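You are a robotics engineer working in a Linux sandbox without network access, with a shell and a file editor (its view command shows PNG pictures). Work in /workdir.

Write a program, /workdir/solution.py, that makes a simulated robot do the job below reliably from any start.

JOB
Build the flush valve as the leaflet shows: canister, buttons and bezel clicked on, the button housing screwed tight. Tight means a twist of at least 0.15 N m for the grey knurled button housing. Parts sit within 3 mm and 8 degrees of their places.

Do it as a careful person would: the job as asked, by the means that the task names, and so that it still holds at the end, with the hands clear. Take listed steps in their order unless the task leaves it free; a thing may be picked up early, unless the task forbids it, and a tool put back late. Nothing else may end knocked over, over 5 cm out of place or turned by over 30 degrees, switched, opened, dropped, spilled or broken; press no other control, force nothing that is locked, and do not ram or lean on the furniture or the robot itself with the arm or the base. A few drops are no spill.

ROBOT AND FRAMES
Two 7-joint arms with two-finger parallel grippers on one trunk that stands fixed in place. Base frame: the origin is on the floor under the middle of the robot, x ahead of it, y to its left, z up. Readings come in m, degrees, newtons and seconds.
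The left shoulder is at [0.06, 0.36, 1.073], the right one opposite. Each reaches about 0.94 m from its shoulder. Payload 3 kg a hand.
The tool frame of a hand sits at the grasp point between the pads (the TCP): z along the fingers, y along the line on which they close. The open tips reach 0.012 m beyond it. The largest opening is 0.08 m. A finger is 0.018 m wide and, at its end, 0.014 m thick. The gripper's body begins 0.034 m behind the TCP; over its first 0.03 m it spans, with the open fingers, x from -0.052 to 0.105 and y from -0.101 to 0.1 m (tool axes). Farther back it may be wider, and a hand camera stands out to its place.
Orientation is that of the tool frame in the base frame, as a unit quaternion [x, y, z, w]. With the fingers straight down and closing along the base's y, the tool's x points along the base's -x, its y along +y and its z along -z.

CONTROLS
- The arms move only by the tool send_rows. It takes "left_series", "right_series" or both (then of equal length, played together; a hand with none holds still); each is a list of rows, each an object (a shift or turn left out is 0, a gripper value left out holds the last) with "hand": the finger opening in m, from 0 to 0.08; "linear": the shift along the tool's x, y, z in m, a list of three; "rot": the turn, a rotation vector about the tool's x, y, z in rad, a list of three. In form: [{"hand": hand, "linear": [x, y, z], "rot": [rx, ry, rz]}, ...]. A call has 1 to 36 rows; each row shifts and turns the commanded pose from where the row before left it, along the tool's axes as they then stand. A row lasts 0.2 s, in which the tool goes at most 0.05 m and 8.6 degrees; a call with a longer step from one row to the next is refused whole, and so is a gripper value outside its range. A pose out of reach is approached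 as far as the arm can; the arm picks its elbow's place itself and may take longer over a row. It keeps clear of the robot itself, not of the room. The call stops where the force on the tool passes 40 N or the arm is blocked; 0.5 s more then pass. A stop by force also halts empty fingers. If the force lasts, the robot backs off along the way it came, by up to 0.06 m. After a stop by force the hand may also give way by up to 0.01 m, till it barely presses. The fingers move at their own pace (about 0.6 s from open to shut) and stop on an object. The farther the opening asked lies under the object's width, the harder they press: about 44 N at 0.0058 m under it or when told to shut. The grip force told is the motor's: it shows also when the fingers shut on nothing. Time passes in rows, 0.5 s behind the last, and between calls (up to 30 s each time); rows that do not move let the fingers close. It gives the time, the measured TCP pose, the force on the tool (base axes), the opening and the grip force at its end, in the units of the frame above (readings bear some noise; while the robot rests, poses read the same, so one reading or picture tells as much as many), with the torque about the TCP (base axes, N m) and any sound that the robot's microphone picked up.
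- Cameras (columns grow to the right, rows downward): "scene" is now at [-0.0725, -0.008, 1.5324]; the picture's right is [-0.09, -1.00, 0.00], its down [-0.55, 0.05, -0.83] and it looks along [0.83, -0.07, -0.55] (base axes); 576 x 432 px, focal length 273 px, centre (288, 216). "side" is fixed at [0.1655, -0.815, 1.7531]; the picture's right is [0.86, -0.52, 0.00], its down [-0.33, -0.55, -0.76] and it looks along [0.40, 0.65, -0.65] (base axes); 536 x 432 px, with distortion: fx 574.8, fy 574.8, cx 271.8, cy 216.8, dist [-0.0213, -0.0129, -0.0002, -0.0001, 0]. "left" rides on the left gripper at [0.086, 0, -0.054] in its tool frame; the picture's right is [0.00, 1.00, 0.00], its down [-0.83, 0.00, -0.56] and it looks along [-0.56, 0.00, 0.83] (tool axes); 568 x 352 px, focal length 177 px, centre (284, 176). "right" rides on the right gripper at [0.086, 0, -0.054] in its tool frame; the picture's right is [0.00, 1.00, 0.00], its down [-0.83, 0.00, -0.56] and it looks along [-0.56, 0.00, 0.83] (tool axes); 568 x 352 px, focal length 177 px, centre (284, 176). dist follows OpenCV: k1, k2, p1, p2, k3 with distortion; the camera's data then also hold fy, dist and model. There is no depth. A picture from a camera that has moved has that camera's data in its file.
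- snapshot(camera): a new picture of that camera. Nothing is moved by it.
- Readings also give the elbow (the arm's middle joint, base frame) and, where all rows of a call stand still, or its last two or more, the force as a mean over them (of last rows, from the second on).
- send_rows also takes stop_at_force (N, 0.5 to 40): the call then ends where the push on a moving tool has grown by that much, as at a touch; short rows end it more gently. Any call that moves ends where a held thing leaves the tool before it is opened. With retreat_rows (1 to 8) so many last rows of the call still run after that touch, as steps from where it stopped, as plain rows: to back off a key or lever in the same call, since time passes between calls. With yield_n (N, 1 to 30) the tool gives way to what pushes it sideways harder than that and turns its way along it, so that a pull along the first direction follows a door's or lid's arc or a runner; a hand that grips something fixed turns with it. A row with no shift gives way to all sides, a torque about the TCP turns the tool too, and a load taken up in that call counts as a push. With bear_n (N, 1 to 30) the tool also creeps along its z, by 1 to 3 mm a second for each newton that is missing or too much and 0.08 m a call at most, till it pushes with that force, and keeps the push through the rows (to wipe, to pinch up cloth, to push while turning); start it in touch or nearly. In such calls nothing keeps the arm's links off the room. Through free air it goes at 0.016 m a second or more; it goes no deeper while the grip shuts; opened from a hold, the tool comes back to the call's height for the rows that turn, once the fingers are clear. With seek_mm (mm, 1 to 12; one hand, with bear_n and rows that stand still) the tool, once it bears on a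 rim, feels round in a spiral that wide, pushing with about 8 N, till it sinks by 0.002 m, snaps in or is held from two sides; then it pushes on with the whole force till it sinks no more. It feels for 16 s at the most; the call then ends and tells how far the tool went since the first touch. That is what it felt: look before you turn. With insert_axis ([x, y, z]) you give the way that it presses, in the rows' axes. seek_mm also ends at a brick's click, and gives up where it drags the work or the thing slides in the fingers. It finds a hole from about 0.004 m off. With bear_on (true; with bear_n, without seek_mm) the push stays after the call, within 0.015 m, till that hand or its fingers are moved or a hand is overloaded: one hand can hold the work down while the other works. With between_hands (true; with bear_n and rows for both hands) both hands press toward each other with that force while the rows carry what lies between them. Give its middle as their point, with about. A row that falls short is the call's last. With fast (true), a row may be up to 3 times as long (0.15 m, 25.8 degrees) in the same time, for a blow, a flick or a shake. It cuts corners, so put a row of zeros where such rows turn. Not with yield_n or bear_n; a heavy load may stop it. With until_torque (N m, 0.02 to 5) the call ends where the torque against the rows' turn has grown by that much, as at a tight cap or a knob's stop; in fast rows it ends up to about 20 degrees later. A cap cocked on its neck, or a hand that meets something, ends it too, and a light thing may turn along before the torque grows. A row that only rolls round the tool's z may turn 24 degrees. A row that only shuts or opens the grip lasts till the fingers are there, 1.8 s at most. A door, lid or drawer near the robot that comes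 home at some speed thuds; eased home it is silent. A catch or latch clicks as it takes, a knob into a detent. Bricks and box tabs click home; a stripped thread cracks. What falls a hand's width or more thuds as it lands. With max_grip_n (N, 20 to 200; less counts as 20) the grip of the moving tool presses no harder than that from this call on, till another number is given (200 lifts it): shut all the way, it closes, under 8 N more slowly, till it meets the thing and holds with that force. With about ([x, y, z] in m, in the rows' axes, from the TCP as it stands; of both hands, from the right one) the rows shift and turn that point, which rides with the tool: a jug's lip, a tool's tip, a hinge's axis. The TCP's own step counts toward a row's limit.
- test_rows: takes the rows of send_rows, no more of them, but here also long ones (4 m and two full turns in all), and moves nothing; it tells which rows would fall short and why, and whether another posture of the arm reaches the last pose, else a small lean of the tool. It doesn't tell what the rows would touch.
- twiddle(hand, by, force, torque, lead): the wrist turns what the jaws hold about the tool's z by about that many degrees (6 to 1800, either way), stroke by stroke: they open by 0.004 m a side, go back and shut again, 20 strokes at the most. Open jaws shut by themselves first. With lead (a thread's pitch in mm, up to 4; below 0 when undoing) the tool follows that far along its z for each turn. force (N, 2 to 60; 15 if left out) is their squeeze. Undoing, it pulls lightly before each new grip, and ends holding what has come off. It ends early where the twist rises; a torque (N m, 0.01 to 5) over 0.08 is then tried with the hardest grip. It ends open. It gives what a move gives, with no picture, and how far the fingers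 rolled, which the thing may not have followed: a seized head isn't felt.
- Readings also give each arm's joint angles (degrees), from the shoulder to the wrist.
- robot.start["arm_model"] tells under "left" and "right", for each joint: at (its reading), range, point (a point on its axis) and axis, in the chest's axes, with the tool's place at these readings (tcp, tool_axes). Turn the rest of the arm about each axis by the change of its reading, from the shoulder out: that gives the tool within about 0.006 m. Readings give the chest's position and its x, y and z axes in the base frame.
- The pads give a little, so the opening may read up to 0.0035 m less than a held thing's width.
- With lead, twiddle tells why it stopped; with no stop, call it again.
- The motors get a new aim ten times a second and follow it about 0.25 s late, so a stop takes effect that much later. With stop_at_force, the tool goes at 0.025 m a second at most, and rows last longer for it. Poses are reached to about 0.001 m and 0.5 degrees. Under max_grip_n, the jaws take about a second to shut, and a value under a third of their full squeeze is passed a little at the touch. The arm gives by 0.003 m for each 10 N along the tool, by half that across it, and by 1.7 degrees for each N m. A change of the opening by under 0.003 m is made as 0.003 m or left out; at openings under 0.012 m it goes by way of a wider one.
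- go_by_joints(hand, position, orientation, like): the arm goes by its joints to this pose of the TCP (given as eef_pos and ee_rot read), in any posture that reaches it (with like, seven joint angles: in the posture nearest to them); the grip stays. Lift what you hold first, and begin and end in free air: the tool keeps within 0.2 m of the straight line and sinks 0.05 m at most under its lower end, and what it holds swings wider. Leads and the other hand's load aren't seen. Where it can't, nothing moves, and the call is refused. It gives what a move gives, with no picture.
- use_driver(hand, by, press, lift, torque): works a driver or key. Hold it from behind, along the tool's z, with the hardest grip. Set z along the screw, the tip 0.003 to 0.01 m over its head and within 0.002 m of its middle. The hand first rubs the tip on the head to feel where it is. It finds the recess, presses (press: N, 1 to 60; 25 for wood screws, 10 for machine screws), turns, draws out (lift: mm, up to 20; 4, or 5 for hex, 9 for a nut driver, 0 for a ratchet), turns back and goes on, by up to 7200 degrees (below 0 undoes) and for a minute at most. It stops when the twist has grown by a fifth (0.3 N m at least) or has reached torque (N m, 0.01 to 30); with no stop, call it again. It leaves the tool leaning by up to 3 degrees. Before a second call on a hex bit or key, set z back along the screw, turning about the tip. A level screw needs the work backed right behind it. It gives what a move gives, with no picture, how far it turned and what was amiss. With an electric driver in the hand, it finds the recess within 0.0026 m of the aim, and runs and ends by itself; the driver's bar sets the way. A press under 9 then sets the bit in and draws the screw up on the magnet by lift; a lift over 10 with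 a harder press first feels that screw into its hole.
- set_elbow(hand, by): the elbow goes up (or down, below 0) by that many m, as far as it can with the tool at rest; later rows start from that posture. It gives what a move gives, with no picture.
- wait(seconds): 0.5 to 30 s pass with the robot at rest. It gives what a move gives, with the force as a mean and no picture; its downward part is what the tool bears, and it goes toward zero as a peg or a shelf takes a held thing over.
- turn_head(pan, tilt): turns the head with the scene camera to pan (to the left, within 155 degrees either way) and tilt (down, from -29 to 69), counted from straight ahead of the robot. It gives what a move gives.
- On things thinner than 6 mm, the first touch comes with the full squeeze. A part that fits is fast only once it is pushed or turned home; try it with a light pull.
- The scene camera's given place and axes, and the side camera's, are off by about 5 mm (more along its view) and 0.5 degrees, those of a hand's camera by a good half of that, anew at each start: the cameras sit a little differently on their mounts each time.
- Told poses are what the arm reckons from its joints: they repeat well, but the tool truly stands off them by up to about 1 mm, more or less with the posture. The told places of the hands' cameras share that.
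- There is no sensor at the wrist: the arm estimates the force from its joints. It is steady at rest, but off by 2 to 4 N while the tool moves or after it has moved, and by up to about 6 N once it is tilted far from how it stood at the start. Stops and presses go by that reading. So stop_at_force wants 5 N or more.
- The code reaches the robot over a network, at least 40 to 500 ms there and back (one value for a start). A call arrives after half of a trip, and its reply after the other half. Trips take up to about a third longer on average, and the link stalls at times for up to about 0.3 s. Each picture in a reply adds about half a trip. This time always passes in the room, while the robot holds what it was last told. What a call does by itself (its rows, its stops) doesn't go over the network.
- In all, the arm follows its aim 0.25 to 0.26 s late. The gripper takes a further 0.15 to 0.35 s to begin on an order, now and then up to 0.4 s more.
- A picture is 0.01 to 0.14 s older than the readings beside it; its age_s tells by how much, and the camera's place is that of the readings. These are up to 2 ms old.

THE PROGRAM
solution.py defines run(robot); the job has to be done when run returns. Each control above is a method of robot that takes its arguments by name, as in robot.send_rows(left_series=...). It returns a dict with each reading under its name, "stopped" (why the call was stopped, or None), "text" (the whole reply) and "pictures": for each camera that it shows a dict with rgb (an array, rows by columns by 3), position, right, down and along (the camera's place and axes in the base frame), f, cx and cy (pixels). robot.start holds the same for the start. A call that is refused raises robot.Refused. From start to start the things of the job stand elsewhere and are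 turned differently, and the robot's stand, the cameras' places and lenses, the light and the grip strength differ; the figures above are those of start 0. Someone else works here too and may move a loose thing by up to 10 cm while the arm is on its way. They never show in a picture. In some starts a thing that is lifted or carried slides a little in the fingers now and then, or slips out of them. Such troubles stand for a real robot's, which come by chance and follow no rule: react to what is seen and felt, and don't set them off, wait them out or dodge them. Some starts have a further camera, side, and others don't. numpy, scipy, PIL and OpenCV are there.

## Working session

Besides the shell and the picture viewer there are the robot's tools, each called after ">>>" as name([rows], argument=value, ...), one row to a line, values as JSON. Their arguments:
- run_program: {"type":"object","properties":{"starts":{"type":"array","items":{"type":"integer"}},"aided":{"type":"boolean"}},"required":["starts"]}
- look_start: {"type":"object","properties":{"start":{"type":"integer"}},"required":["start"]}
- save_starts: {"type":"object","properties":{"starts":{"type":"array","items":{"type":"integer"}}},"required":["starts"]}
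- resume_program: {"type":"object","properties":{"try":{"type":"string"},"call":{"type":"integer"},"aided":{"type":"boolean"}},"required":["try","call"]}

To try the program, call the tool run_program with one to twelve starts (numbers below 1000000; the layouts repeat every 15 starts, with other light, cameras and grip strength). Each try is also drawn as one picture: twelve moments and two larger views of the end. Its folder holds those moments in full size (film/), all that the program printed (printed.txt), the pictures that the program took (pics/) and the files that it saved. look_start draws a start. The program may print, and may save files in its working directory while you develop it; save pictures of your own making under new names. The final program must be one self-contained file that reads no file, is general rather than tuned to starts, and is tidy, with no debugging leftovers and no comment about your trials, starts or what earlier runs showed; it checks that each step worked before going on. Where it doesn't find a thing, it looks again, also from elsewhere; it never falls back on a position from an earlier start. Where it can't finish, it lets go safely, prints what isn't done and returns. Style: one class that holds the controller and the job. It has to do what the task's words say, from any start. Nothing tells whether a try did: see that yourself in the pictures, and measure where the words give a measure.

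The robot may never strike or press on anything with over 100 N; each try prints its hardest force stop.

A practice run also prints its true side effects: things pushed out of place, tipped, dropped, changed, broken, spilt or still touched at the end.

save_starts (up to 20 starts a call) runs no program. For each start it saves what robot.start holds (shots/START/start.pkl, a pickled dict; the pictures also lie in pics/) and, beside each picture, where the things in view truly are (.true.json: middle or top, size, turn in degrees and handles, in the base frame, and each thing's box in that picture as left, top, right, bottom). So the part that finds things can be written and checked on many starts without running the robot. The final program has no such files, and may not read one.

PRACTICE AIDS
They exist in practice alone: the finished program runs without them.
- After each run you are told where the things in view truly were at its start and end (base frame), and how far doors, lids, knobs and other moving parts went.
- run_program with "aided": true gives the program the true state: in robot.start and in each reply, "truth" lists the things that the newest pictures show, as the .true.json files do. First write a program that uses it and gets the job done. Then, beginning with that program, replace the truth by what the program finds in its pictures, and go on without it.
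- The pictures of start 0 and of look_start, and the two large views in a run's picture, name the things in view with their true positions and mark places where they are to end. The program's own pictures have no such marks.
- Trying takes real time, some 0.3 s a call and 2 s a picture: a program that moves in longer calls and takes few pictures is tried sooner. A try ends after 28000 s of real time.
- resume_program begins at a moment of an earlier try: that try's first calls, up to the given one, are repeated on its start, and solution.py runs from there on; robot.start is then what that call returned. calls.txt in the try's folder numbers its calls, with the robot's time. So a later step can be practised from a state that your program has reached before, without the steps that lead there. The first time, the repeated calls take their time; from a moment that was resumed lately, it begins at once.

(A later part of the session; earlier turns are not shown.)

View /tmp/a.png

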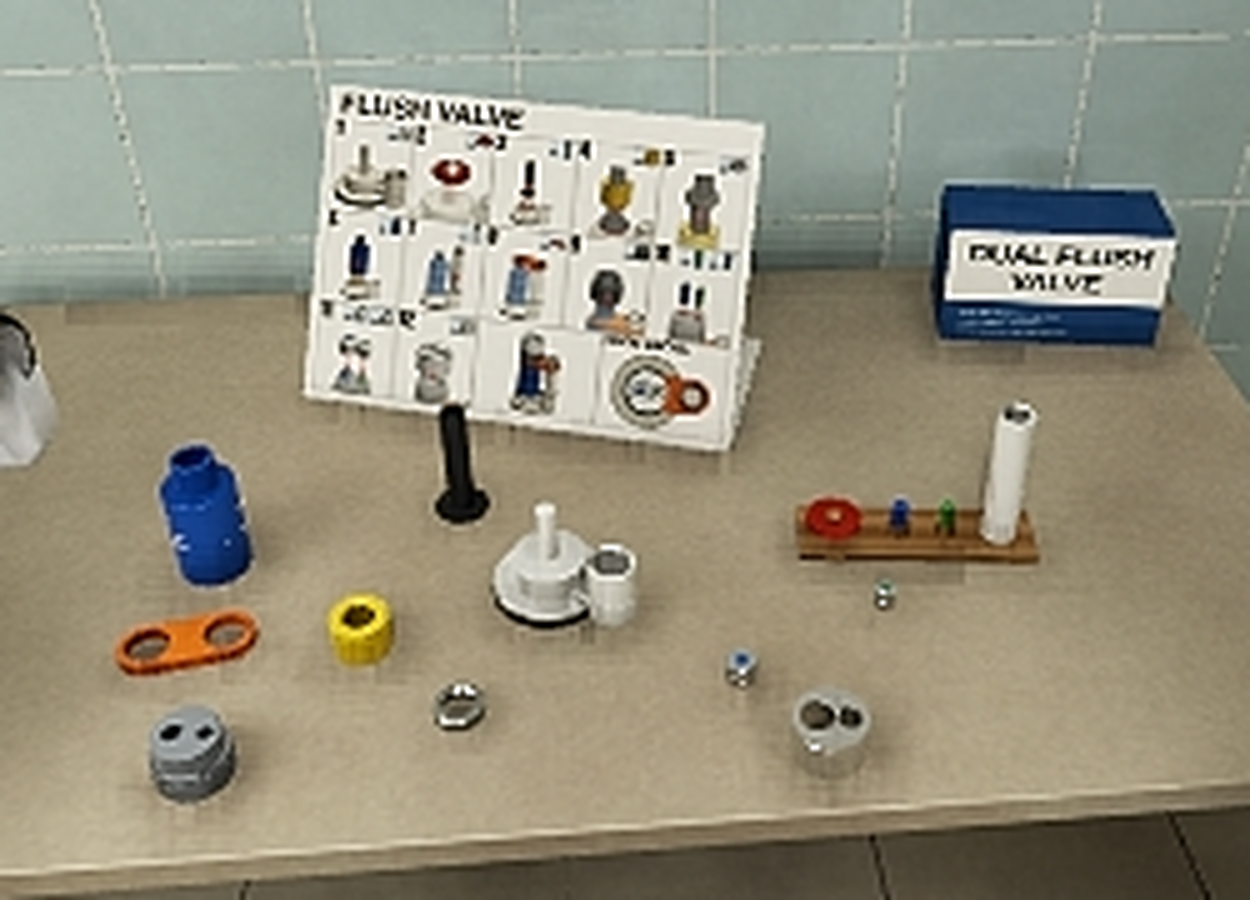

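```bash
cd /workdir; cat > lay.py <<'E'
import json,pickle,glob
for s in range(15):
    T={}
    for f in glob.glob(f'shots/{s}/pics/*.true.json'):
        for t in json.load(open(f))['things']: T[t['name']]=t
    st=pickle.load(open(f'shots/{s}/start.pkl','rb'))
    print('start',s,list(st['pictures']),st['left_eef_pos'],st['right_eef_pos'],st['head pan, tilt'],st['chest position'],[(c,p['f'],p['rgb'].shape[:2], 'dist' in p) for c,p in st['pictures'].items()])
    for n,t in T.items(): print('   %-28s'%n,t['centre'],t['size'],t['yaw'],t['tilt'],t['foot_top_z'],{k:v for k,v in t.items() if k not in('name','centre','size','yaw','tilt','foot_top_z','box')})
E
python3 lay.py
```

```text
start 0 ['scene', 'right', 'left', 'side'] [0.5398, 0.3804, 1.0362] [0.4026, -0.6026, 1.0004] [-5.0, 33.4] [-0.0001, -0.0002, 1.073] [('scene', 273.0, (432, 576), False), ('right', 177.2, (352, 568), False), ('left', 177.2, (352, 568), False), ('side', 574.8, (432, 536), True)]
   valve seat                   [0.748, 0.018, 0.782] [0.124, 0.094, 0.085] -122.0 0 [0.74, 0.825] {}
   red seal washer              [0.796, -0.209, 0.761] [0.047, 0.045, 0.006] -96.0 0 [0.758, 0.764] {}
   black piston tube            [0.863, 0.108, 0.792] [0.047, 0.045, 0.104] -74.0 0 [0.74, 0.844] {}
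   yellow float                 [0.704, 0.176, 0.756] [0.045, 0.043, 0.032] -95.0 0 [0.74, 0.772] {}
   steel weight ring            [0.631, 0.098, 0.745] [0.038, 0.036, 0.01] -100.0 0 [0.74, 0.75] {}
   white overflow pipe          [0.781, -0.349, 0.81] [0.03, 0.03, 0.125] -96.0 0 [0.748, 0.873] {}
   orange pipe brace            [0.713, 0.311, 0.745] [0.103, 0.045, 0.01] -80.0 0 [0.74, 0.75] {}
   blue push rod                [0.79, -0.264, 0.763] [0.013, 0.013, 0.03] -96.0 0 [0.748, 0.778] {}
   green push rod               [0.786, -0.304, 0.763] [0.01, 0.01, 0.03] -96.0 0 [0.748, 0.778] {}
   blue valve canister          [0.808, 0.308, 0.796] [0.058, 0.058, 0.112] -116.0 0 [0.74, 0.852] {}
   grey knurled button housing  [0.593, 0.28, 0.76] [0.055, 0.055, 0.04] -95.0 0 [0.74, 0.78] {}
   large flush button           [0.647, -0.113, 0.749] [0.024, 0.024, 0.018] -114.0 0 [0.74, 0.758] {}
   small flush button           [0.713, -0.237, 0.749] [0.017, 0.017, 0.018] -81.0 0 [0.74, 0.758] {}
   chrome button bezel          [0.575, -0.167, 0.756] [0.055, 0.055, 0.033] -99.0 0 [0.74, 0.773] {}
start 1 ['scene', 'right', 'left', 'side'] [0.4668, 0.2833, 1.0082] [0.5126, -0.2053, 1.0538] [1.9, 44.8] [0.0, -0.0001, 1.0731] [('scene', 225.7, (432, 576), False), ('right', 177.2, (352, 568), False), ('left', 177.2, (352, 568), False), ('side', 547.6, (432, 536), True)]
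   valve seat                   [0.749, -0.016, 0.782] [0.124, 0.094, 0.085] -57.0 0 [0.74, 0.825] {}
   red seal washer              [0.801, -0.245, 0.761] [0.047, 0.045, 0.006] -94.0 0 [0.758, 0.764] {}
   black piston tube            [0.932, 0.15, 0.792] [0.047, 0.045, 0.104] -123.0 0 [0.74, 0.844] {}
   yellow float                 [0.712, 0.119, 0.756] [0.045, 0.043, 0.032] -93.0 0 [0.74, 0.772] {}
   steel weight ring            [0.624, 0.054, 0.745] [0.038, 0.036, 0.01] -52.0 0 [0.74, 0.75] {}
   white overflow pipe          [0.792, -0.385, 0.81] [0.03, 0.03, 0.125] -94.0 0 [0.748, 0.873] {}
   orange pipe brace            [0.724, 0.266, 0.745] [0.103, 0.045, 0.01] -121.0 0 [0.74, 0.75] {}
   blue push rod                [0.798, -0.3, 0.763] [0.013, 0.013, 0.03] -94.0 0 [0.748, 0.778] {}
   green push rod               [0.795, -0.34, 0.763] [0.01, 0.01, 0.03] -94.0 0 [0.748, 0.778] {}
   blue valve canister          [0.827, 0.283, 0.796] [0.058, 0.058, 0.112] -67.0 0 [0.74, 0.852] {}
   grey knurled button housing  [0.581, 0.314, 0.76] [0.055, 0.055, 0.04] -75.0 0 [0.74, 0.78] {}
   large flush button           [0.834, -0.134, 0.749] [0.024, 0.024, 0.018] -76.0 0 [0.74, 0.758] {}
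   small flush button           [0.673, -0.238, 0.749] [0.017, 0.017, 0.018] -90.0 0 [0.74, 0.758] {}
   chrome button bezel          [0.586, -0.119, 0.756] [0.055, 0.055, 0.033] -84.0 0 [0.74, 0.773] {}
   valve parts board            [0.797, -0.315, 0.755] [0.2, 0.06, 0.03] -94.0 0 [0.74, 0.77] {}
start 2 ['scene', 'right', 'left', 'side'] [0.5765, 0.242, 1.0864] [0.5243, -0.1273, 1.0861] [2.3, 42.1] [-0.0001, -0.0002, 1.073] [('scene', 229.5, (432, 576), False), ('right', 177.2, (352, 568), False), ('left', 177.2, (352, 568), False), ('side', 574.8, (432, 536), True)]
   valve seat                   [0.709, 0.003, 0.782] [0.124, 0.094, 0.085] -82.0 0 [0.74, 0.825] {}
   red seal washer              [0.849, -0.187, 0.761] [0.047, 0.045, 0.006] -89.0 0 [0.758, 0.764] {}
   black piston tube            [0.823, 0.183, 0.792] [0.047, 0.045, 0.104] -109.0 0 [0.74, 0.844] {}
   yellow float                 [0.595, 0.073, 0.756] [0.045, 0.043, 0.032] -108.0 0 [0.74, 0.772] {}
   steel weight ring            [0.653, 0.14, 0.745] [0.038, 0.036, 0.01] -94.0 0 [0.74, 0.75] {}
   white overflow pipe          [0.852, -0.327, 0.81] [0.03, 0.03, 0.125] -89.0 0 [0.748, 0.873] {}
   orange pipe brace            [0.747, 0.302, 0.745] [0.103, 0.045, 0.01] -68.0 0 [0.74, 0.75] {}
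   blue push rod                [0.85, -0.242, 0.763] [0.013, 0.013, 0.03] -89.0 0 [0.748, 0.778] {}
   green push rod               [0.851, -0.282, 0.763] [0.01, 0.01, 0.03] -89.0 0 [0.748, 0.778] {}
   blue valve canister          [0.911, 0.174, 0.796] [0.058, 0.058, 0.112] -87.0 0 [0.74, 0.852] {}
   grey knurled button housing  [0.61, 0.32, 0.76] [0.055, 0.055, 0.04] -66.0 0 [0.74, 0.78] {}
   large flush button           [0.778, -0.101, 0.749] [0.024, 0.024, 0.018] -61.0 0 [0.74, 0.758] {}
   small flush button           [0.776, -0.205, 0.749] [0.017, 0.017, 0.018] -83.0 0 [0.74, 0.758] {}
   chrome button bezel          [0.611, -0.249, 0.756] [0.055, 0.055, 0.033] -95.0 0 [0.74, 0.773] {}
start 3 ['scene', 'right', 'left', 'side'] [0.5468, 0.3703, 1.0372] [0.5912, -0.1367, 1.0447] [13.8, 51.8] [-0.0, -0.0, 1.0729] [('scene', 245.1, (432, 576), False), ('right', 177.2, (352, 568), False), ('left', 177.2, (352, 568), False), ('side', 574.8, (432, 536), True)]
   valve seat                   [0.72, -0.008, 0.782] [0.124, 0.094, 0.085] -77.0 0 [0.74, 0.825] {}
   red seal washer              [0.861, -0.191, 0.761] [0.047, 0.045, 0.006] -93.0 0 [0.758, 0.764] {}
   black piston tube            [0.827, 0.12, 0.792] [0.047, 0.045, 0.104] -91.0 0 [0.74, 0.844] {}
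   yellow float                 [0.733, 0.151, 0.756] [0.045, 0.043, 0.032] -83.0 0 [0.74, 0.772] {}
   steel weight ring            [0.648, 0.143, 0.745] [0.038, 0.036, 0.01] -105.0 0 [0.74, 0.75] {}
   white overflow pipe          [0.855, -0.33, 0.81] [0.03, 0.03, 0.125] -93.0 0 [0.748, 0.873] {}
   orange pipe brace            [0.669, 0.301, 0.745] [0.103, 0.045, 0.01] -85.0 0 [0.74, 0.75] {}
   blue push rod                [0.859, -0.246, 0.763] [0.013, 0.013, 0.03] -93.0 0 [0.748, 0.778] {}
   green push rod               [0.857, -0.286, 0.763] [0.01, 0.01, 0.03] -93.0 0 [0.748, 0.778] {}
   blue valve canister          [0.853, 0.26, 0.796] [0.058, 0.058, 0.112] -74.0 0 [0.74, 0.852] {}
   grey knurled button housing  [0.596, 0.283, 0.76] [0.055, 0.055, 0.04] -94.0 0 [0.74, 0.78] {}
   large flush button           [0.786, -0.112, 0.749] [0.024, 0.024, 0.018] -113.0 0 [0.74, 0.758] {}
   small flush button           [0.784, -0.24, 0.749] [0.017, 0.017, 0.018] -113.0 0 [0.74, 0.758] {}
   chrome button bezel          [0.63, -0.139, 0.756] [0.055, 0.055, 0.033] -53.0 0 [0.74, 0.773] {}
   valve parts board            [0.858, -0.261, 0.755] [0.2, 0.06, 0.03] -93.0 0 [0.74, 0.77] {}
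start 4 ['scene', 'right', 'left', 'side'] [0.6211, 0.3093, 1.0042] [0.5504, -0.0934, 1.0658] [-3.3, 45.7] [0.0002, -0.0, 1.073] [('scene', 249.9, (432, 576), False), ('right', 177.2, (352, 568), False), ('left', 177.2, (352, 568), False), ('side', 574.8, (432, 536), True)]
   valve seat                   [0.721, -0.014, 0.782] [0.124, 0.094, 0.085] -102.0 0 [0.74, 0.825] {}
   red seal washer              [0.837, -0.17, 0.761] [0.047, 0.045, 0.006] -82.0 0 [0.758, 0.764] {}
   black piston tube            [0.836, 0.088, 0.792] [0.047, 0.045, 0.104] -70.0 0 [0.74, 0.844] {}
   yellow float                 [0.706, 0.166, 0.756] [0.045, 0.043, 0.032] -118.0 0 [0.74, 0.772] {}
   steel weight ring            [0.601, 0.076, 0.745] [0.038, 0.036, 0.01] -98.0 0 [0.74, 0.75] {}
   white overflow pipe          [0.857, -0.309, 0.81] [0.03, 0.03, 0.125] -82.0 0 [0.748, 0.873] {}
   orange pipe brace            [0.722, 0.295, 0.745] [0.103, 0.045, 0.01] -85.0 0 [0.74, 0.75] {}
   blue push rod                [0.845, -0.224, 0.763] [0.013, 0.013, 0.03] -82.0 0 [0.748, 0.778] {}
   green push rod               [0.851, -0.264, 0.763] [0.01, 0.01, 0.03] -82.0 0 [0.748, 0.778] {}
   blue valve canister          [0.823, 0.274, 0.796] [0.058, 0.058, 0.112] -73.0 0 [0.74, 0.852] {}
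   grey knurled button housing  [0.616, 0.282, 0.76] [0.055, 0.055, 0.04] -108.0 0 [0.74, 0.78] {}
   large flush button           [0.586, -0.122, 0.749] [0.024, 0.024, 0.018] -54.0 0 [0.74, 0.758] {}
   small flush button           [0.815, -0.107, 0.749] [0.017, 0.017, 0.018] -57.0 0 [0.74, 0.758] {}
   chrome button bezel          [0.614, -0.26, 0.756] [0.055, 0.055, 0.033] -110.0 0 [0.74, 0.773] {}
start 5 ['scene', 'right', 'left', 'side'] [0.505, 0.2611, 1.064] [0.6036, -0.16, 1.0749] [4.6, 43.7] [0.0002, -0.0001, 1.073] [('scene', 239.4, (432, 576), False), ('right', 177.2, (352, 568), False), ('left', 177.2, (352, 568), False), ('side', 574.8, (432, 536), True)]
   valve seat                   [0.751, 0.03, 0.782] [0.124, 0.094, 0.085] -125.0 0 [0.74, 0.825] {}
   red seal washer              [0.837, -0.105, 0.761] [0.047, 0.045, 0.006] -103.0 0 [0.758, 0.764] {}
   black piston tube            [0.857, 0.207, 0.792] [0.047, 0.045, 0.104] -86.0 0 [0.74, 0.844] {}
   yellow float                 [0.748, 0.169, 0.756] [0.045, 0.043, 0.032] -82.0 0 [0.74, 0.772] {}
   steel weight ring            [0.621, 0.128, 0.745] [0.038, 0.036, 0.01] -101.0 0 [0.74, 0.75] {}
   white overflow pipe          [0.805, -0.241, 0.81] [0.03, 0.03, 0.125] -103.0 0 [0.748, 0.873] {}
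   orange pipe brace            [0.762, 0.34, 0.745] [0.103, 0.045, 0.01] -63.0 0 [0.74, 0.75] {}
   blue push rod                [0.824, -0.159, 0.763] [0.013, 0.013, 0.03] -103.0 0 [0.748, 0.778] {}
   green push rod               [0.815, -0.198, 0.763] [0.01, 0.01, 0.03] -103.0 0 [0.748, 0.778] {}
   blue valve canister          [0.932, 0.164, 0.796] [0.058, 0.058, 0.112] -99.0 0 [0.74, 0.852] {}
   grey knurled button housing  [0.612, 0.246, 0.76] [0.055, 0.055, 0.04] -63.0 0 [0.74, 0.78] {}
   large flush button           [0.623, -0.056, 0.749] [0.024, 0.024, 0.018] -108.0 0 [0.74, 0.758] {}
   small flush button           [0.735, -0.13, 0.749] [0.017, 0.017, 0.018] -75.0 0 [0.74, 0.758] {}
   chrome button bezel          [0.576, -0.127, 0.756] [0.055, 0.055, 0.033] -91.0 0 [0.74, 0.773] {}
   valve parts board            [0.821, -0.173, 0.755] [0.2, 0.06, 0.03] -103.0 0 [0.74, 0.77] {}
start 6 ['scene', 'right', 'left', 'side'] [0.4983, 0.2435, 1.0606] [0.6699, -0.1819, 1.0256] [0.3, 44.0] [0.0001, -0.0001, 1.0729] [('scene', 269.6, (432, 576), False), ('right', 177.2, (352, 568), False), ('left', 177.2, (352, 568), False), ('side', 574.8, (432, 536), True)]
   valve seat                   [0.777, 0.001, 0.782] [0.124, 0.094, 0.085] -110.0 0 [0.74, 0.825] {}
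   red seal washer              [0.848, -0.248, 0.761] [0.047, 0.045, 0.006] -111.0 0 [0.758, 0.764] {}
   black piston tube            [0.861, 0.143, 0.792] [0.047, 0.045, 0.104] -81.0 0 [0.74, 0.844] {}
   yellow float                 [0.703, 0.192, 0.756] [0.045, 0.043, 0.032] -88.0 0 [0.74, 0.772] {}
   steel weight ring            [0.578, 0.107, 0.745] [0.038, 0.036, 0.01] -74.0 0 [0.74, 0.75] {}
   white overflow pipe          [0.798, -0.379, 0.81] [0.03, 0.03, 0.125] -111.0 0 [0.748, 0.873] {}
   orange pipe brace            [0.788, 0.297, 0.745] [0.103, 0.045, 0.01] -90.0 0 [0.74, 0.75] {}
   blue push rod                [0.828, -0.3, 0.763] [0.013, 0.013, 0.03] -111.0 0 [0.748, 0.778] {}
   green push rod               [0.814, -0.337, 0.763] [0.01, 0.01, 0.03] -111.0 0 [0.748, 0.778] {}
   blue valve canister          [0.872, 0.253, 0.796] [0.058, 0.058, 0.112] -99.0 0 [0.74, 0.852] {}
   grey knurled button housing  [0.636, 0.256, 0.76] [0.055, 0.055, 0.04] -90.0 0 [0.74, 0.78] {}
   large flush button           [0.734, -0.11, 0.749] [0.024, 0.024, 0.018] -93.0 0 [0.74, 0.758] {}
   small flush button           [0.718, -0.217, 0.749] [0.017, 0.017, 0.018] -91.0 0 [0.74, 0.758] {}
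   chrome button bezel          [0.6, -0.133, 0.756] [0.055, 0.055, 0.033] -107.0 0 [0.74, 0.773] {}
   valve parts board            [0.823, -0.314, 0.755] [0.2, 0.06, 0.03] -111.0 0 [0.74, 0.77] {}
   leaflet                      [1.054, -0.115, 0.873] [0.42, 0.193, 0.265] -92.0 0 [0.74, 1.005] {}
start 7 ['scene', 'right', 'left', 'side'] [0.5444, 0.2722, 1.0446] [0.6333, -0.1857, 1.0418] [2.7, 42.1] [0.0002, -0.0001, 1.073] [('scene', 238.0, (432, 576), False), ('right', 177.2, (352, 568), False), ('left', 177.2, (352, 568), False), ('side', 574.8, (432, 536), True)]
   valve seat                   [0.785, -0.039, 0.782] [0.124, 0.094, 0.085] -95.0 0 [0.74, 0.825] {}
   red seal washer              [0.833, -0.24, 0.761] [0.047, 0.045, 0.006] -115.0 0 [0.758, 0.764] {}
   black piston tube            [0.871, 0.073, 0.792] [0.047, 0.045, 0.104] -84.0 0 [0.74, 0.844] {}
   yellow float                 [0.66, 0.067, 0.756] [0.045, 0.043, 0.032] -69.0 0 [0.74, 0.772] {}
   steel weight ring            [0.577, 0.099, 0.745] [0.038, 0.036, 0.01] -63.0 0 [0.74, 0.75] {}
   white overflow pipe          [0.774, -0.367, 0.81] [0.03, 0.03, 0.125] -115.0 0 [0.748, 0.873] {}
   orange pipe brace            [0.767, 0.316, 0.745] [0.103, 0.045, 0.01] -82.0 0 [0.74, 0.75] {}
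   blue push rod                [0.81, -0.29, 0.763] [0.013, 0.013, 0.03] -115.0 0 [0.748, 0.778] {}
   green push rod               [0.793, -0.326, 0.763] [0.01, 0.01, 0.03] -115.0 0 [0.748, 0.778] {}
   blue valve canister          [0.917, 0.17, 0.796] [0.058, 0.058, 0.112] -79.0 0 [0.74, 0.852] {}
   grey knurled button housing  [0.596, 0.233, 0.76] [0.055, 0.055, 0.04] -90.0 0 [0.74, 0.78] {}
   large flush button           [0.638, -0.074, 0.749] [0.024, 0.024, 0.018] -76.0 0 [0.74, 0.758] {}
   small flush button           [0.783, -0.169, 0.749] [0.017, 0.017, 0.018] -83.0 0 [0.74, 0.758] {}
   chrome button bezel          [0.644, -0.154, 0.756] [0.055, 0.055, 0.033] -50.0 0 [0.74, 0.773] {}
   valve parts board            [0.804, -0.303, 0.755] [0.2, 0.06, 0.03] -115.0 0 [0.74, 0.77] {}
start 8 ['scene', 'right', 'left', 'side'] [0.5808, 0.2878, 1.0625] [0.5755, -0.1534, 1.0003] [5.1, 44.1] [0.0001, 0.0002, 1.0728] [('scene', 236.5, (432, 576), False), ('right', 177.2, (352, 568), False), ('left', 177.2, (352, 568), False), ('side', 574.8, (432, 536), True)]
   valve seat                   [0.786, 0.011, 0.782] [0.124, 0.094, 0.085] -90.0 0 [0.74, 0.825] {}
   red seal washer              [0.833, -0.121, 0.761] [0.047, 0.045, 0.006] -82.0 0 [0.758, 0.764] {}
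   black piston tube            [0.826, 0.123, 0.792] [0.047, 0.045, 0.104] -75.0 0 [0.74, 0.844] {}
   yellow float                 [0.732, 0.141, 0.756] [0.045, 0.043, 0.032] -80.0 0 [0.74, 0.772] {}
   steel weight ring            [0.636, 0.081, 0.745] [0.038, 0.036, 0.01] -59.0 0 [0.74, 0.75] {}
   white overflow pipe          [0.852, -0.26, 0.81] [0.03, 0.03, 0.125] -82.0 0 [0.748, 0.873] {}
   orange pipe brace            [0.701, 0.323, 0.745] [0.103, 0.045, 0.01] -94.0 0 [0.74, 0.75] {}
   blue push rod                [0.841, -0.176, 0.763] [0.013, 0.013, 0.03] -82.0 0 [0.748, 0.778] {}
   green push rod               [0.846, -0.215, 0.763] [0.01, 0.01, 0.03] -82.0 0 [0.748, 0.778] {}
   blue valve canister          [0.843, 0.285, 0.796] [0.058, 0.058, 0.112] -61.0 0 [0.74, 0.852] {}
   grey knurled button housing  [0.595, 0.261, 0.76] [0.055, 0.055, 0.04] -60.0 0 [0.74, 0.78] {}
   large flush button           [0.733, -0.141, 0.749] [0.024, 0.024, 0.018] -56.0 0 [0.74, 0.758] {}
   small flush button           [0.69, -0.274, 0.749] [0.017, 0.017, 0.018] -84.0 0 [0.74, 0.758] {}
   chrome button bezel          [0.626, -0.174, 0.756] [0.055, 0.055, 0.033] -118.0 0 [0.74, 0.773] {}
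   valve parts board            [0.843, -0.191, 0.755] [0.2, 0.06, 0.03] -82.0 0 [0.74, 0.77] {}
start 9 ['scene', 'right', 'left', 'side'] [0.4705, 0.3308, 1.0362] [0.5248, -0.1705, 1.0784] [13.4, 37.3] [0.0, 0.0, 1.073] [('scene', 267.7, (432, 576), False), ('right', 177.2, (352, 568), False), ('left', 177.2, (352, 568), False), ('side', 574.8, (432, 536), True)]
   valve seat                   [0.757, -0.013, 0.782] [0.124, 0.094, 0.085] -127.0 0 [0.74, 0.825] {}
   red seal washer              [0.84, -0.189, 0.761] [0.047, 0.045, 0.006] -57.0 0 [0.758, 0.764] {}
   black piston tube            [0.84, 0.133, 0.792] [0.047, 0.045, 0.104] -67.0 0 [0.74, 0.844] {}
   yellow float                 [0.75, 0.149, 0.756] [0.045, 0.043, 0.032] -76.0 0 [0.74, 0.772] {}
   steel weight ring            [0.654, 0.12, 0.745] [0.038, 0.036, 0.01] -124.0 0 [0.74, 0.75] {}
   white overflow pipe          [0.915, -0.307, 0.81] [0.03, 0.03, 0.125] -57.0 0 [0.748, 0.873] {}
   orange pipe brace            [0.688, 0.266, 0.745] [0.103, 0.045, 0.01] -55.0 0 [0.74, 0.75] {}
   blue push rod                [0.869, -0.235, 0.763] [0.013, 0.013, 0.03] -57.0 0 [0.748, 0.778] {}
   green push rod               [0.891, -0.269, 0.763] [0.01, 0.01, 0.03] -57.0 0 [0.748, 0.778] {}
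   blue valve canister          [0.813, 0.276, 0.796] [0.058, 0.058, 0.112] -104.0 0 [0.74, 0.852] {}
   grey knurled button housing  [0.571, 0.259, 0.76] [0.055, 0.055, 0.04] -79.0 0 [0.74, 0.78] {}
   large flush button           [0.627, -0.104, 0.749] [0.024, 0.024, 0.018] -65.0 0 [0.74, 0.758] {}
   small flush button           [0.724, -0.154, 0.749] [0.017, 0.017, 0.018] -85.0 0 [0.74, 0.758] {}
   chrome button bezel          [0.633, -0.206, 0.756] [0.055, 0.055, 0.033] -111.0 0 [0.74, 0.773] {}
start 10 ['scene', 'right', 'left', 'side'] [0.5088, 0.3285, 1.0353] [0.6179, -0.1865, 1.0237] [-1.1, 43.0] [0.0001, 0.0, 1.073] [('scene', 263.3, (432, 576), False), ('right', 177.2, (352, 568), False), ('left', 177.2, (352, 568), False), ('side', 574.8, (432, 536), True)]
   valve seat                   [0.785, 0.014, 0.782] [0.124, 0.094, 0.085] -58.0 0 [0.74, 0.825] {}
   red seal washer              [0.789, -0.131, 0.761] [0.047, 0.045, 0.006] -74.0 0 [0.758, 0.764] {}
   black piston tube            [0.819, 0.166, 0.792] [0.047, 0.045, 0.104] -77.0 0 [0.74, 0.844] {}
   yellow float                 [0.73, 0.159, 0.756] [0.045, 0.043, 0.032] -91.0 0 [0.74, 0.772] {}
   steel weight ring            [0.668, 0.068, 0.745] [0.038, 0.036, 0.01] -126.0 0 [0.74, 0.75] {}
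   white overflow pipe          [0.826, -0.265, 0.81] [0.03, 0.03, 0.125] -74.0 0 [0.748, 0.873] {}
   orange pipe brace            [0.728, 0.339, 0.745] [0.103, 0.045, 0.01] -107.0 0 [0.74, 0.75] {}
   blue push rod                [0.803, -0.184, 0.763] [0.013, 0.013, 0.03] -74.0 0 [0.748, 0.778] {}
   green push rod               [0.814, -0.222, 0.763] [0.01, 0.01, 0.03] -74.0 0 [0.748, 0.778] {}
   blue valve canister          [0.818, 0.287, 0.796] [0.058, 0.058, 0.112] -74.0 0 [0.74, 0.852] {}
   grey knurled button housing  [0.637, 0.238, 0.76] [0.055, 0.055, 0.04] -73.0 0 [0.74, 0.78] {}
   large flush button           [0.719, -0.151, 0.749] [0.024, 0.024, 0.018] -97.0 0 [0.74, 0.758] {}
   small flush button           [0.619, -0.188, 0.749] [0.017, 0.017, 0.018] -114.0 0 [0.74, 0.758] {}
   chrome button bezel          [0.701, -0.307, 0.756] [0.055, 0.055, 0.033] -90.0 0 [0.74, 0.773] {}
   valve parts board            [0.807, -0.198, 0.755] [0.2, 0.06, 0.03] -74.0 0 [0.74, 0.77] {}
start 11 ['scene', 'right', 'left', 'side'] [0.5479, 0.3199, 1.0232] [0.6448, -0.2077, 1.073] [-1.6, 44.4] [0.0001, 0.0002, 1.073] [('scene', 239.1, (432, 576), False), ('right', 177.2, (352, 568), False), ('left', 177.2, (352, 568), False), ('side', 574.8, (432, 536), True)]
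   valve seat                   [0.753, -0.025, 0.782] [0.124, 0.094, 0.085] -85.0 0 [0.74, 0.825] {}
   red seal washer              [0.809, -0.182, 0.761] [0.047, 0.045, 0.006] -87.0 0 [0.758, 0.764] {}
   black piston tube            [0.86, 0.153, 0.792] [0.047, 0.045, 0.104] -86.0 0 [0.74, 0.844] {}
   yellow float                 [0.634, 0.073, 0.756] [0.045, 0.043, 0.032] -128.0 0 [0.74, 0.772] {}
   steel weight ring            [0.579, 0.195, 0.745] [0.038, 0.036, 0.01] -58.0 0 [0.74, 0.75] {}
   white overflow pipe          [0.817, -0.322, 0.81] [0.03, 0.03, 0.125] -87.0 0 [0.748, 0.873] {}
   orange pipe brace            [0.719, 0.29, 0.745] [0.103, 0.045, 0.01] -108.0 0 [0.74, 0.75] {}
   blue push rod                [0.812, -0.237, 0.763] [0.013, 0.013, 0.03] -87.0 0 [0.748, 0.778] {}
   green push rod               [0.815, -0.277, 0.763] [0.01, 0.01, 0.03] -87.0 0 [0.748, 0.778] {}
   blue valve canister          [0.816, 0.279, 0.796] [0.058, 0.058, 0.112] -120.0 0 [0.74, 0.852] {}
   grey knurled button housing  [0.62, 0.326, 0.76] [0.055, 0.055, 0.04] -82.0 0 [0.74, 0.78] {}
   large flush button           [0.688, -0.188, 0.749] [0.024, 0.024, 0.018] -78.0 0 [0.74, 0.758] {}
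   small flush button           [0.618, -0.1, 0.749] [0.017, 0.017, 0.018] -109.0 0 [0.74, 0.758] {}
   chrome button bezel          [0.618, -0.258, 0.756] [0.055, 0.055, 0.033] -94.0 0 [0.74, 0.773] {}
   valve parts board            [0.813, -0.252, 0.755] [0.2, 0.06, 0.03] -87.0 0 [0.74, 0.77] {}
start 12 ['scene', 'right', 'left', 'side'] [0.4442, 0.2974, 1.0514] [0.5481, -0.1934, 1.0607] [0.2, 43.5] [0.0001, 0.0001, 1.0731] [('scene', 248.9, (432, 576), False), ('right', 177.2, (352, 568), False), ('left', 177.2, (352, 568), False), ('side', 574.8, (432, 536), True)]
   valve seat                   [0.702, 0.007, 0.782] [0.124, 0.094, 0.085] -123.0 0 [0.74, 0.825] {}
   red seal washer              [0.813, -0.242, 0.761] [0.047, 0.045, 0.006] -71.0 0 [0.758, 0.764] {}
   black piston tube            [0.835, 0.076, 0.792] [0.047, 0.045, 0.104] -89.0 0 [0.74, 0.844] {}
   yellow float                 [0.722, 0.171, 0.756] [0.045, 0.043, 0.032] -104.0 0 [0.74, 0.772] {}
   steel weight ring            [0.623, 0.134, 0.745] [0.038, 0.036, 0.01] -68.0 0 [0.74, 0.75] {}
   white overflow pipe          [0.857, -0.374, 0.81] [0.03, 0.03, 0.125] -71.0 0 [0.748, 0.873] {}
   orange pipe brace            [0.797, 0.3, 0.745] [0.103, 0.045, 0.01] -97.0 0 [0.74, 0.75] {}
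   blue push rod                [0.83, -0.294, 0.763] [0.013, 0.013, 0.03] -71.0 0 [0.748, 0.778] {}
   green push rod               [0.843, -0.332, 0.763] [0.01, 0.01, 0.03] -71.0 0 [0.748, 0.778] {}
   blue valve canister          [0.931, 0.239, 0.796] [0.058, 0.058, 0.112] -93.0 0 [0.74, 0.852] {}
   grey knurled button housing  [0.586, 0.283, 0.76] [0.055, 0.055, 0.04] -105.0 0 [0.74, 0.78] {}
   large flush button           [0.837, -0.116, 0.749] [0.024, 0.024, 0.018] -105.0 0 [0.74, 0.758] {}
   small flush button           [0.657, -0.216, 0.749] [0.017, 0.017, 0.018] -99.0 0 [0.74, 0.758] {}
   chrome button bezel          [0.588, -0.24, 0.756] [0.055, 0.055, 0.033] -127.0 0 [0.74, 0.773] {}
   valve parts board            [0.835, -0.308, 0.755] [0.2, 0.06, 0.03] -71.0 0 [0.74, 0.77] {}
start 13 ['scene', 'right', 'left', 'side'] [0.6064, 0.2918, 1.0401] [0.6274, -0.1469, 1.0018] [1.0, 44.0] [0.0, 0.0, 1.0731] [('scene', 292.9, (432, 576), False), ('right', 177.2, (352, 568), False), ('left', 177.2, (352, 568), False), ('side', 531.5, (432, 536), True)]
   valve seat                   [0.722, 0.007, 0.782] [0.124, 0.094, 0.085] -61.0 0 [0.74, 0.825] {}
   red seal washer              [0.783, -0.207, 0.761] [0.047, 0.045, 0.006] -62.0 0 [0.758, 0.764] {}
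   black piston tube            [0.807, 0.218, 0.792] [0.047, 0.045, 0.104] -91.0 0 [0.74, 0.844] {}
   yellow float                 [0.74, 0.163, 0.756] [0.045, 0.043, 0.032] -81.0 0 [0.74, 0.772] {}
   steel weight ring            [0.594, 0.104, 0.745] [0.038, 0.036, 0.01] -124.0 0 [0.74, 0.75] {}
   white overflow pipe          [0.848, -0.331, 0.81] [0.03, 0.03, 0.125] -62.0 0 [0.748, 0.873] {}
   orange pipe brace            [0.71, 0.298, 0.745] [0.103, 0.045, 0.01] -94.0 0 [0.74, 0.75] {}
   blue push rod                [0.808, -0.256, 0.763] [0.013, 0.013, 0.03] -62.0 0 [0.748, 0.778] {}
   green push rod               [0.827, -0.292, 0.763] [0.01, 0.01, 0.03] -62.0 0 [0.748, 0.778] {}
   blue valve canister          [0.815, 0.297, 0.796] [0.058, 0.058, 0.112] -106.0 0 [0.74, 0.852] {}
   grey knurled button housing  [0.64, 0.238, 0.76] [0.055, 0.055, 0.04] -94.0 0 [0.74, 0.78] {}
   large flush button           [0.692, -0.134, 0.749] [0.024, 0.024, 0.018] -72.0 0 [0.74, 0.758] {}
   small flush button           [0.781, -0.131, 0.749] [0.017, 0.017, 0.018] -83.0 0 [0.74, 0.758] {}
   chrome button bezel          [0.635, -0.267, 0.756] [0.055, 0.055, 0.033] -117.0 0 [0.74, 0.773] {}
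   valve parts board            [0.815, -0.269, 0.755] [0.2, 0.06, 0.03] -62.0 0 [0.74, 0.77] {}
start 14 ['scene', 'right', 'left', 'side'] [0.4597, 0.2943, 1.0488] [0.589, -0.2662, 1.0519] [8.7, 50.2] [0.0, 0.0001, 1.073] [('scene', 277.6, (432, 576), False), ('right', 177.2, (352, 568), False), ('left', 177.2, (352, 568), False), ('side', 574.8, (432, 536), True)]
   valve seat                   [0.74, -0.047, 0.782] [0.124, 0.094, 0.085] -101.0 0 [0.74, 0.825] {}
   red seal washer              [0.799, -0.198, 0.761] [0.047, 0.045, 0.006] -75.0 0 [0.758, 0.764] {}
   black piston tube            [0.887, 0.116, 0.792] [0.047, 0.045, 0.104] -83.0 0 [0.74, 0.844] {}
   yellow float                 [0.787, 0.071, 0.756] [0.045, 0.043, 0.032] -73.0 0 [0.74, 0.772] {}
   steel weight ring            [0.676, 0.08, 0.745] [0.038, 0.036, 0.01] -92.0 0 [0.74, 0.75] {}
   white overflow pipe          [0.835, -0.333, 0.81] [0.03, 0.03, 0.125] -75.0 0 [0.748, 0.873] {}
   orange pipe brace            [0.743, 0.352, 0.745] [0.103, 0.045, 0.01] -93.0 0 [0.74, 0.75] {}
   blue push rod                [0.813, -0.251, 0.763] [0.013, 0.013, 0.03] -75.0 0 [0.748, 0.778] {}
   green push rod               [0.823, -0.29, 0.763] [0.01, 0.01, 0.03] -75.0 0 [0.748, 0.778] {}
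   blue valve canister          [0.856, 0.264, 0.796] [0.058, 0.058, 0.112] -72.0 0 [0.74, 0.852] {}
   grey knurled button housing  [0.587, 0.25, 0.76] [0.055, 0.055, 0.04] -106.0 0 [0.74, 0.78] {}
   large flush button           [0.593, -0.117, 0.749] [0.024, 0.024, 0.018] -105.0 0 [0.74, 0.758] {}
   small flush button           [0.714, -0.264, 0.749] [0.017, 0.017, 0.018] -58.0 0 [0.74, 0.758] {}
   chrome button bezel          [0.639, -0.26, 0.756] [0.055, 0.055, 0.033] -114.0 0 [0.74, 0.773] {}
   valve parts board            [0.817, -0.266, 0.755] [0.2, 0.06, 0.03] -75.0 0 [0.74, 0.77] {}
```

```bash
cd /workdir; python3 -c "
from PIL import Image
W=Image.new('RGB',(576*3,432*3))
for s in range(9):
    im=Image.open(f'shots/{s}/pics/000_scene.png').resize((576,432)); W.paste(im,(576*(s%3),432*(s//3)))
W.save('/tmp/a.png')
W=Image.new('RGB',(576*3,432*2))
for s in range(6):
    im=Image.open(f'shots/{s+9}/pics/000_scene.png').resize((576,432)); W.paste(im,(576*(s%3),432*(s//3)))
W.save('/tmp/b.png')
"
```

```text
(no output)
```

View /tmp/a.png

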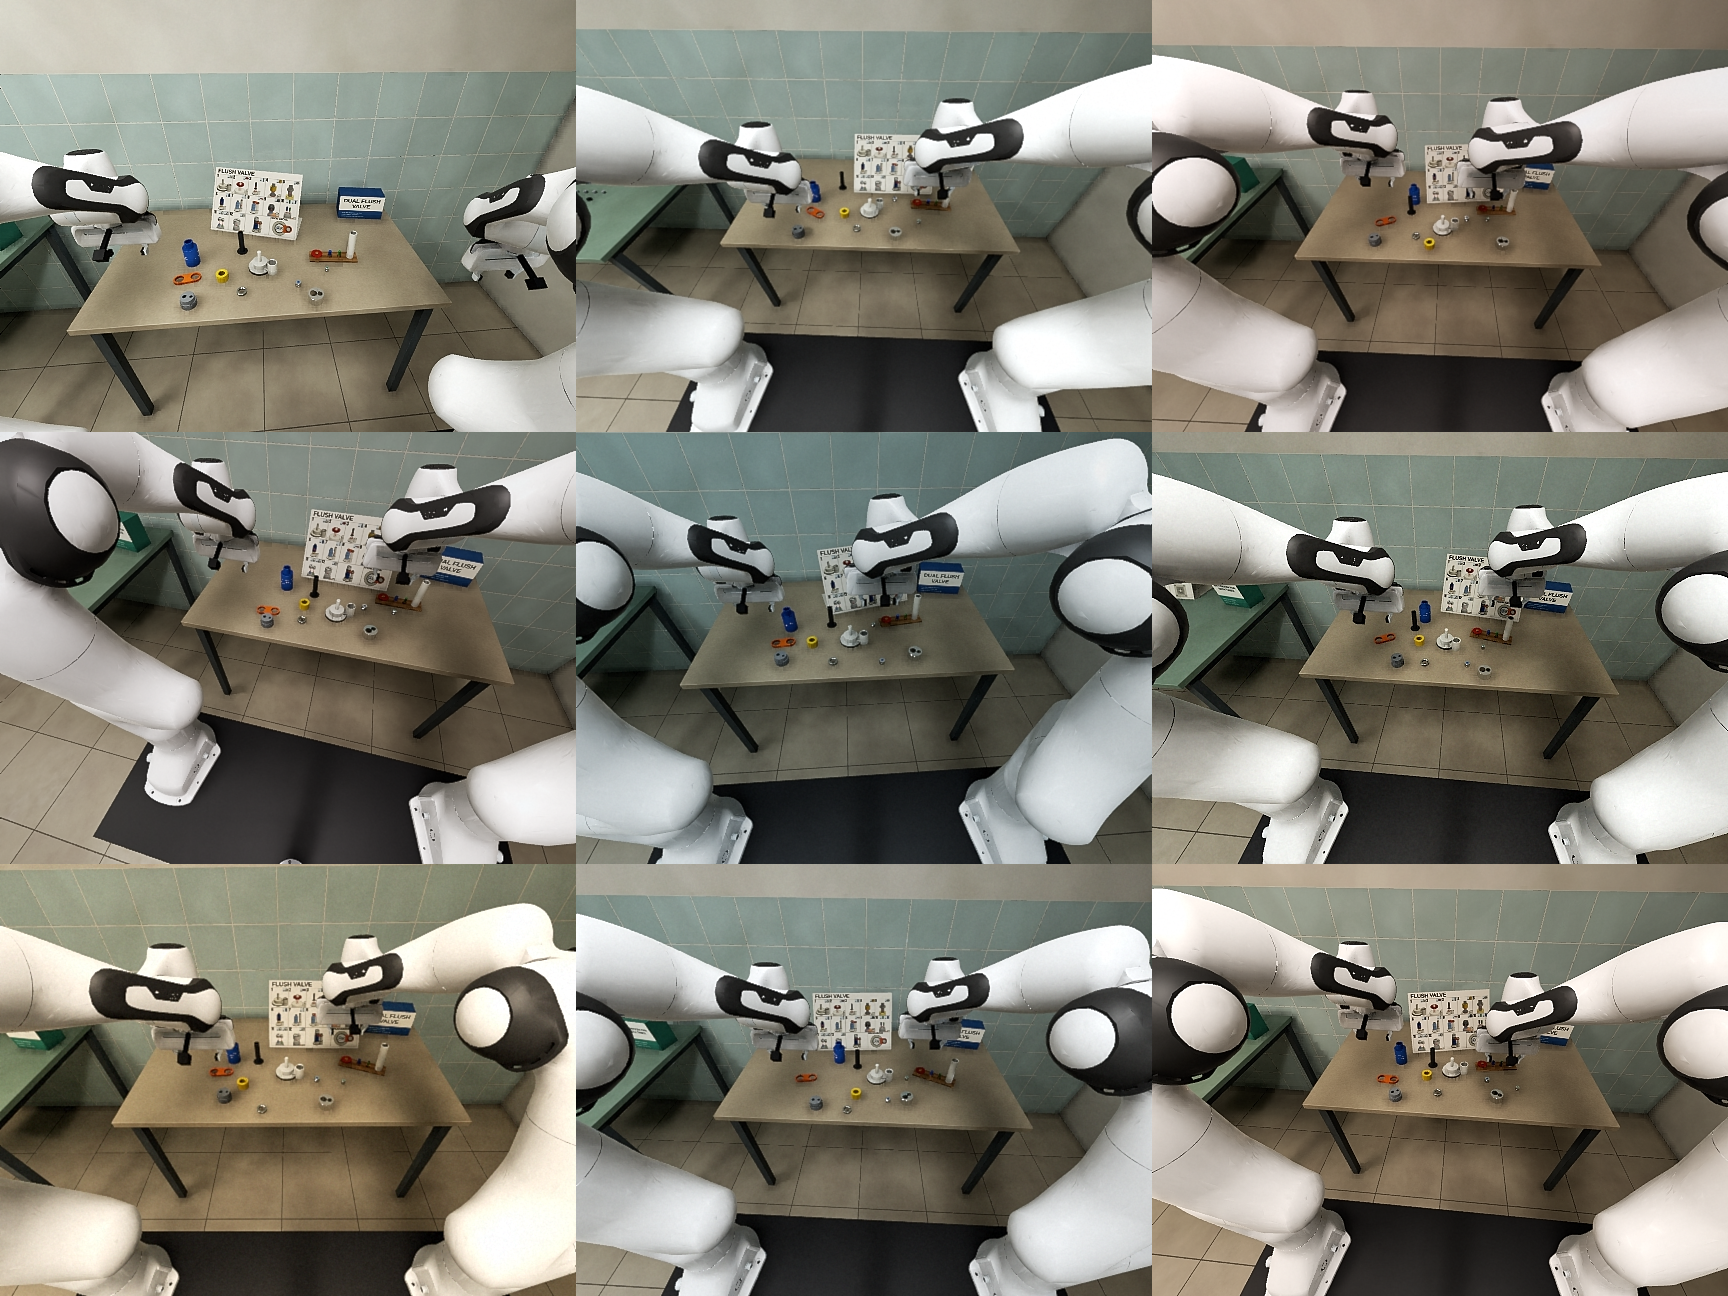

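View /tmp/b.png

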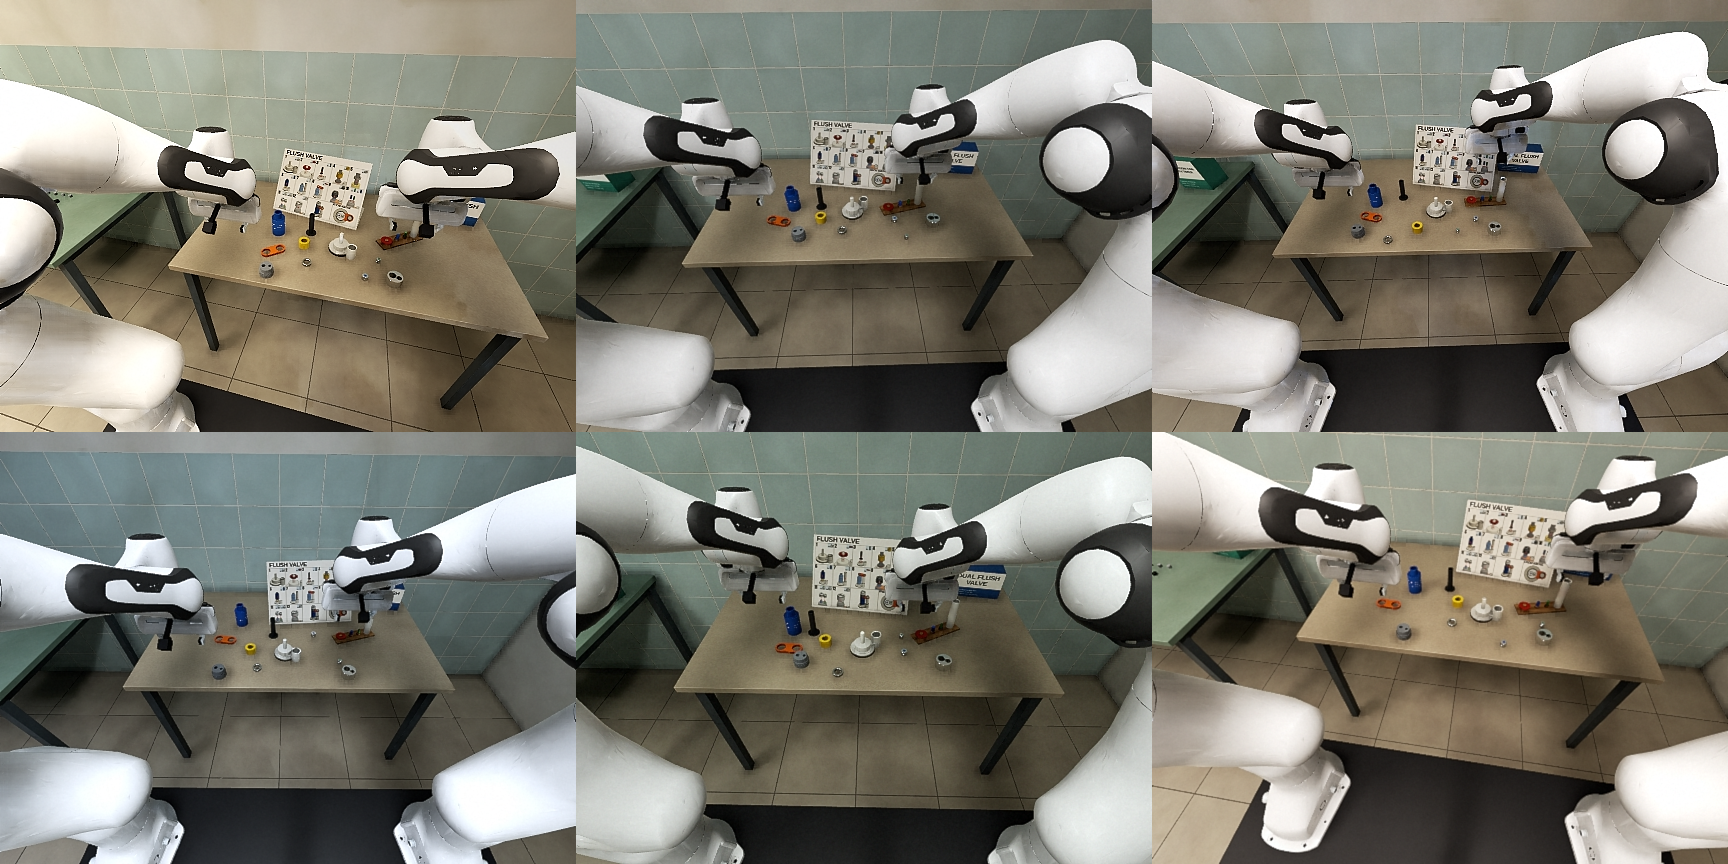

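```bash
cd /workdir; cat > base.py <<'E'
import numpy as np, pickle, time
from scipy.spatial.transform import Rotation as Rot
DOWN = Rot.from_quat([0,1,0,0])
def down(yaw=0, pitch=0):
    return Rot.from_euler('z',yaw,degrees=True)*Rot.from_euler('y',-pitch,degrees=True)*DOWN
class B:
    def __init__(s, robot):
        s.r=robot; s.st=dict(robot.start); s.n=0; s.log=[]
    def upd(s,rep):
        for k,v in rep.items(): s.st[k]=v
        return rep
    def pose(s,h):
        return np.array(s.st[h+'_eef_pos']), Rot.from_quat(s.st[h+'_ee_rot'])
    def rows(s,h,p1,R1,step=0.045,astep=8,hand=None):
        p0,R0=s.pose(h)
        p1=np.array(p1,float)
        rv=(R0.inv()*R1).as_rotvec()
        n=int(max(1,np.ceil(np.linalg.norm(p1-p0)/step),np.ceil(np.degrees(np.linalg.norm(rv))/astep)))
        out=[];R=R0
        for i in range(n):
            row={'linear':R.inv().apply((p1-p0)/n).tolist(),'rot':(rv/n).tolist()}
            if hand is not None: row['hand']=hand
            out.append(row); R=R*Rot.from_rotvec(rv/n)
        return out
    def move(s,h,p1,R1=None,step=0.045,hand=None,**kw):
        if R1 is None: R1=s.pose(h)[1]
        rows=s.rows(h,p1,R1,step,hand=hand)
        t=time.time()
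        for i in range(0,len(rows),36):
            rep=s.upd(s.r.send_rows(**{h+'_series':rows[i:i+36]},**kw))
        p,R=s.pose(h)
        print('move',h,np.round(p1,4),'err mm',np.round((p-p1)*1000,1),'deg %.2f'%np.degrees((R.inv()*R1).magnitude()),rep['stopped'],list(rep.get('pictures',{})),'F',rep.get(h+'_contact_force'),'t',rep.get('clock'),'%.1f'%(time.time()-t))
        return rep
    def snap(s,c,tag=''):
        rep=s.upd(s.r.snapshot(camera=c))
        pic=rep['pictures'][c]
        s.log.append(dict(tag=tag,cam=c,pic=pic,st={k:v for k,v in s.st.items() if k not in('pictures','arm_model')}))
        return pic
    def save(s):
        pickle.dump(s.log,open('log.pkl','wb'))
E
cat > e1.py <<'E'
def run(robot):
    b=B(robot)
    print([m for m in dir(robot) if not m.startswith('_')])
    print(robot.start.keys())
    rep=b.move('left',[0.5,0.45,1.06],down())
    print(rep['text']); print(rep.keys())
    # leaflet
    for (y,z) in [(-0.115,0.90)]:
        R=down(0,36)
        cam=np.array([0.76,y,0.99])
        b.move('right',cam-R.apply([0.086,0,-0.054]),R)
        b.snap('right','leaf_all')
    for (x,y,z) in [(0.885,-0.22,0.99),(0.885,-0.11,0.99),(0.885,0.0,0.99),(0.86,0.0,0.955),(0.86,-0.11,0.955),(0.86,-0.2,0.955)]:
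        R=down(0,36 if z>0.96 else 25)
        cam=np.array([x,y,z])
        b.move('right',cam-R.apply([0.086,0,-0.054]),R,stop_at_force=10)
        b.snap('right','leaf')
    rep=b.r.snapshot(camera='scene'); print(rep['text']); print(rep.keys())
    b.move('right',[0.7,-0.2,1.05],down())
    b.save()
E
cat base.py e1.py > solution.py
```

```text
(no output)
```

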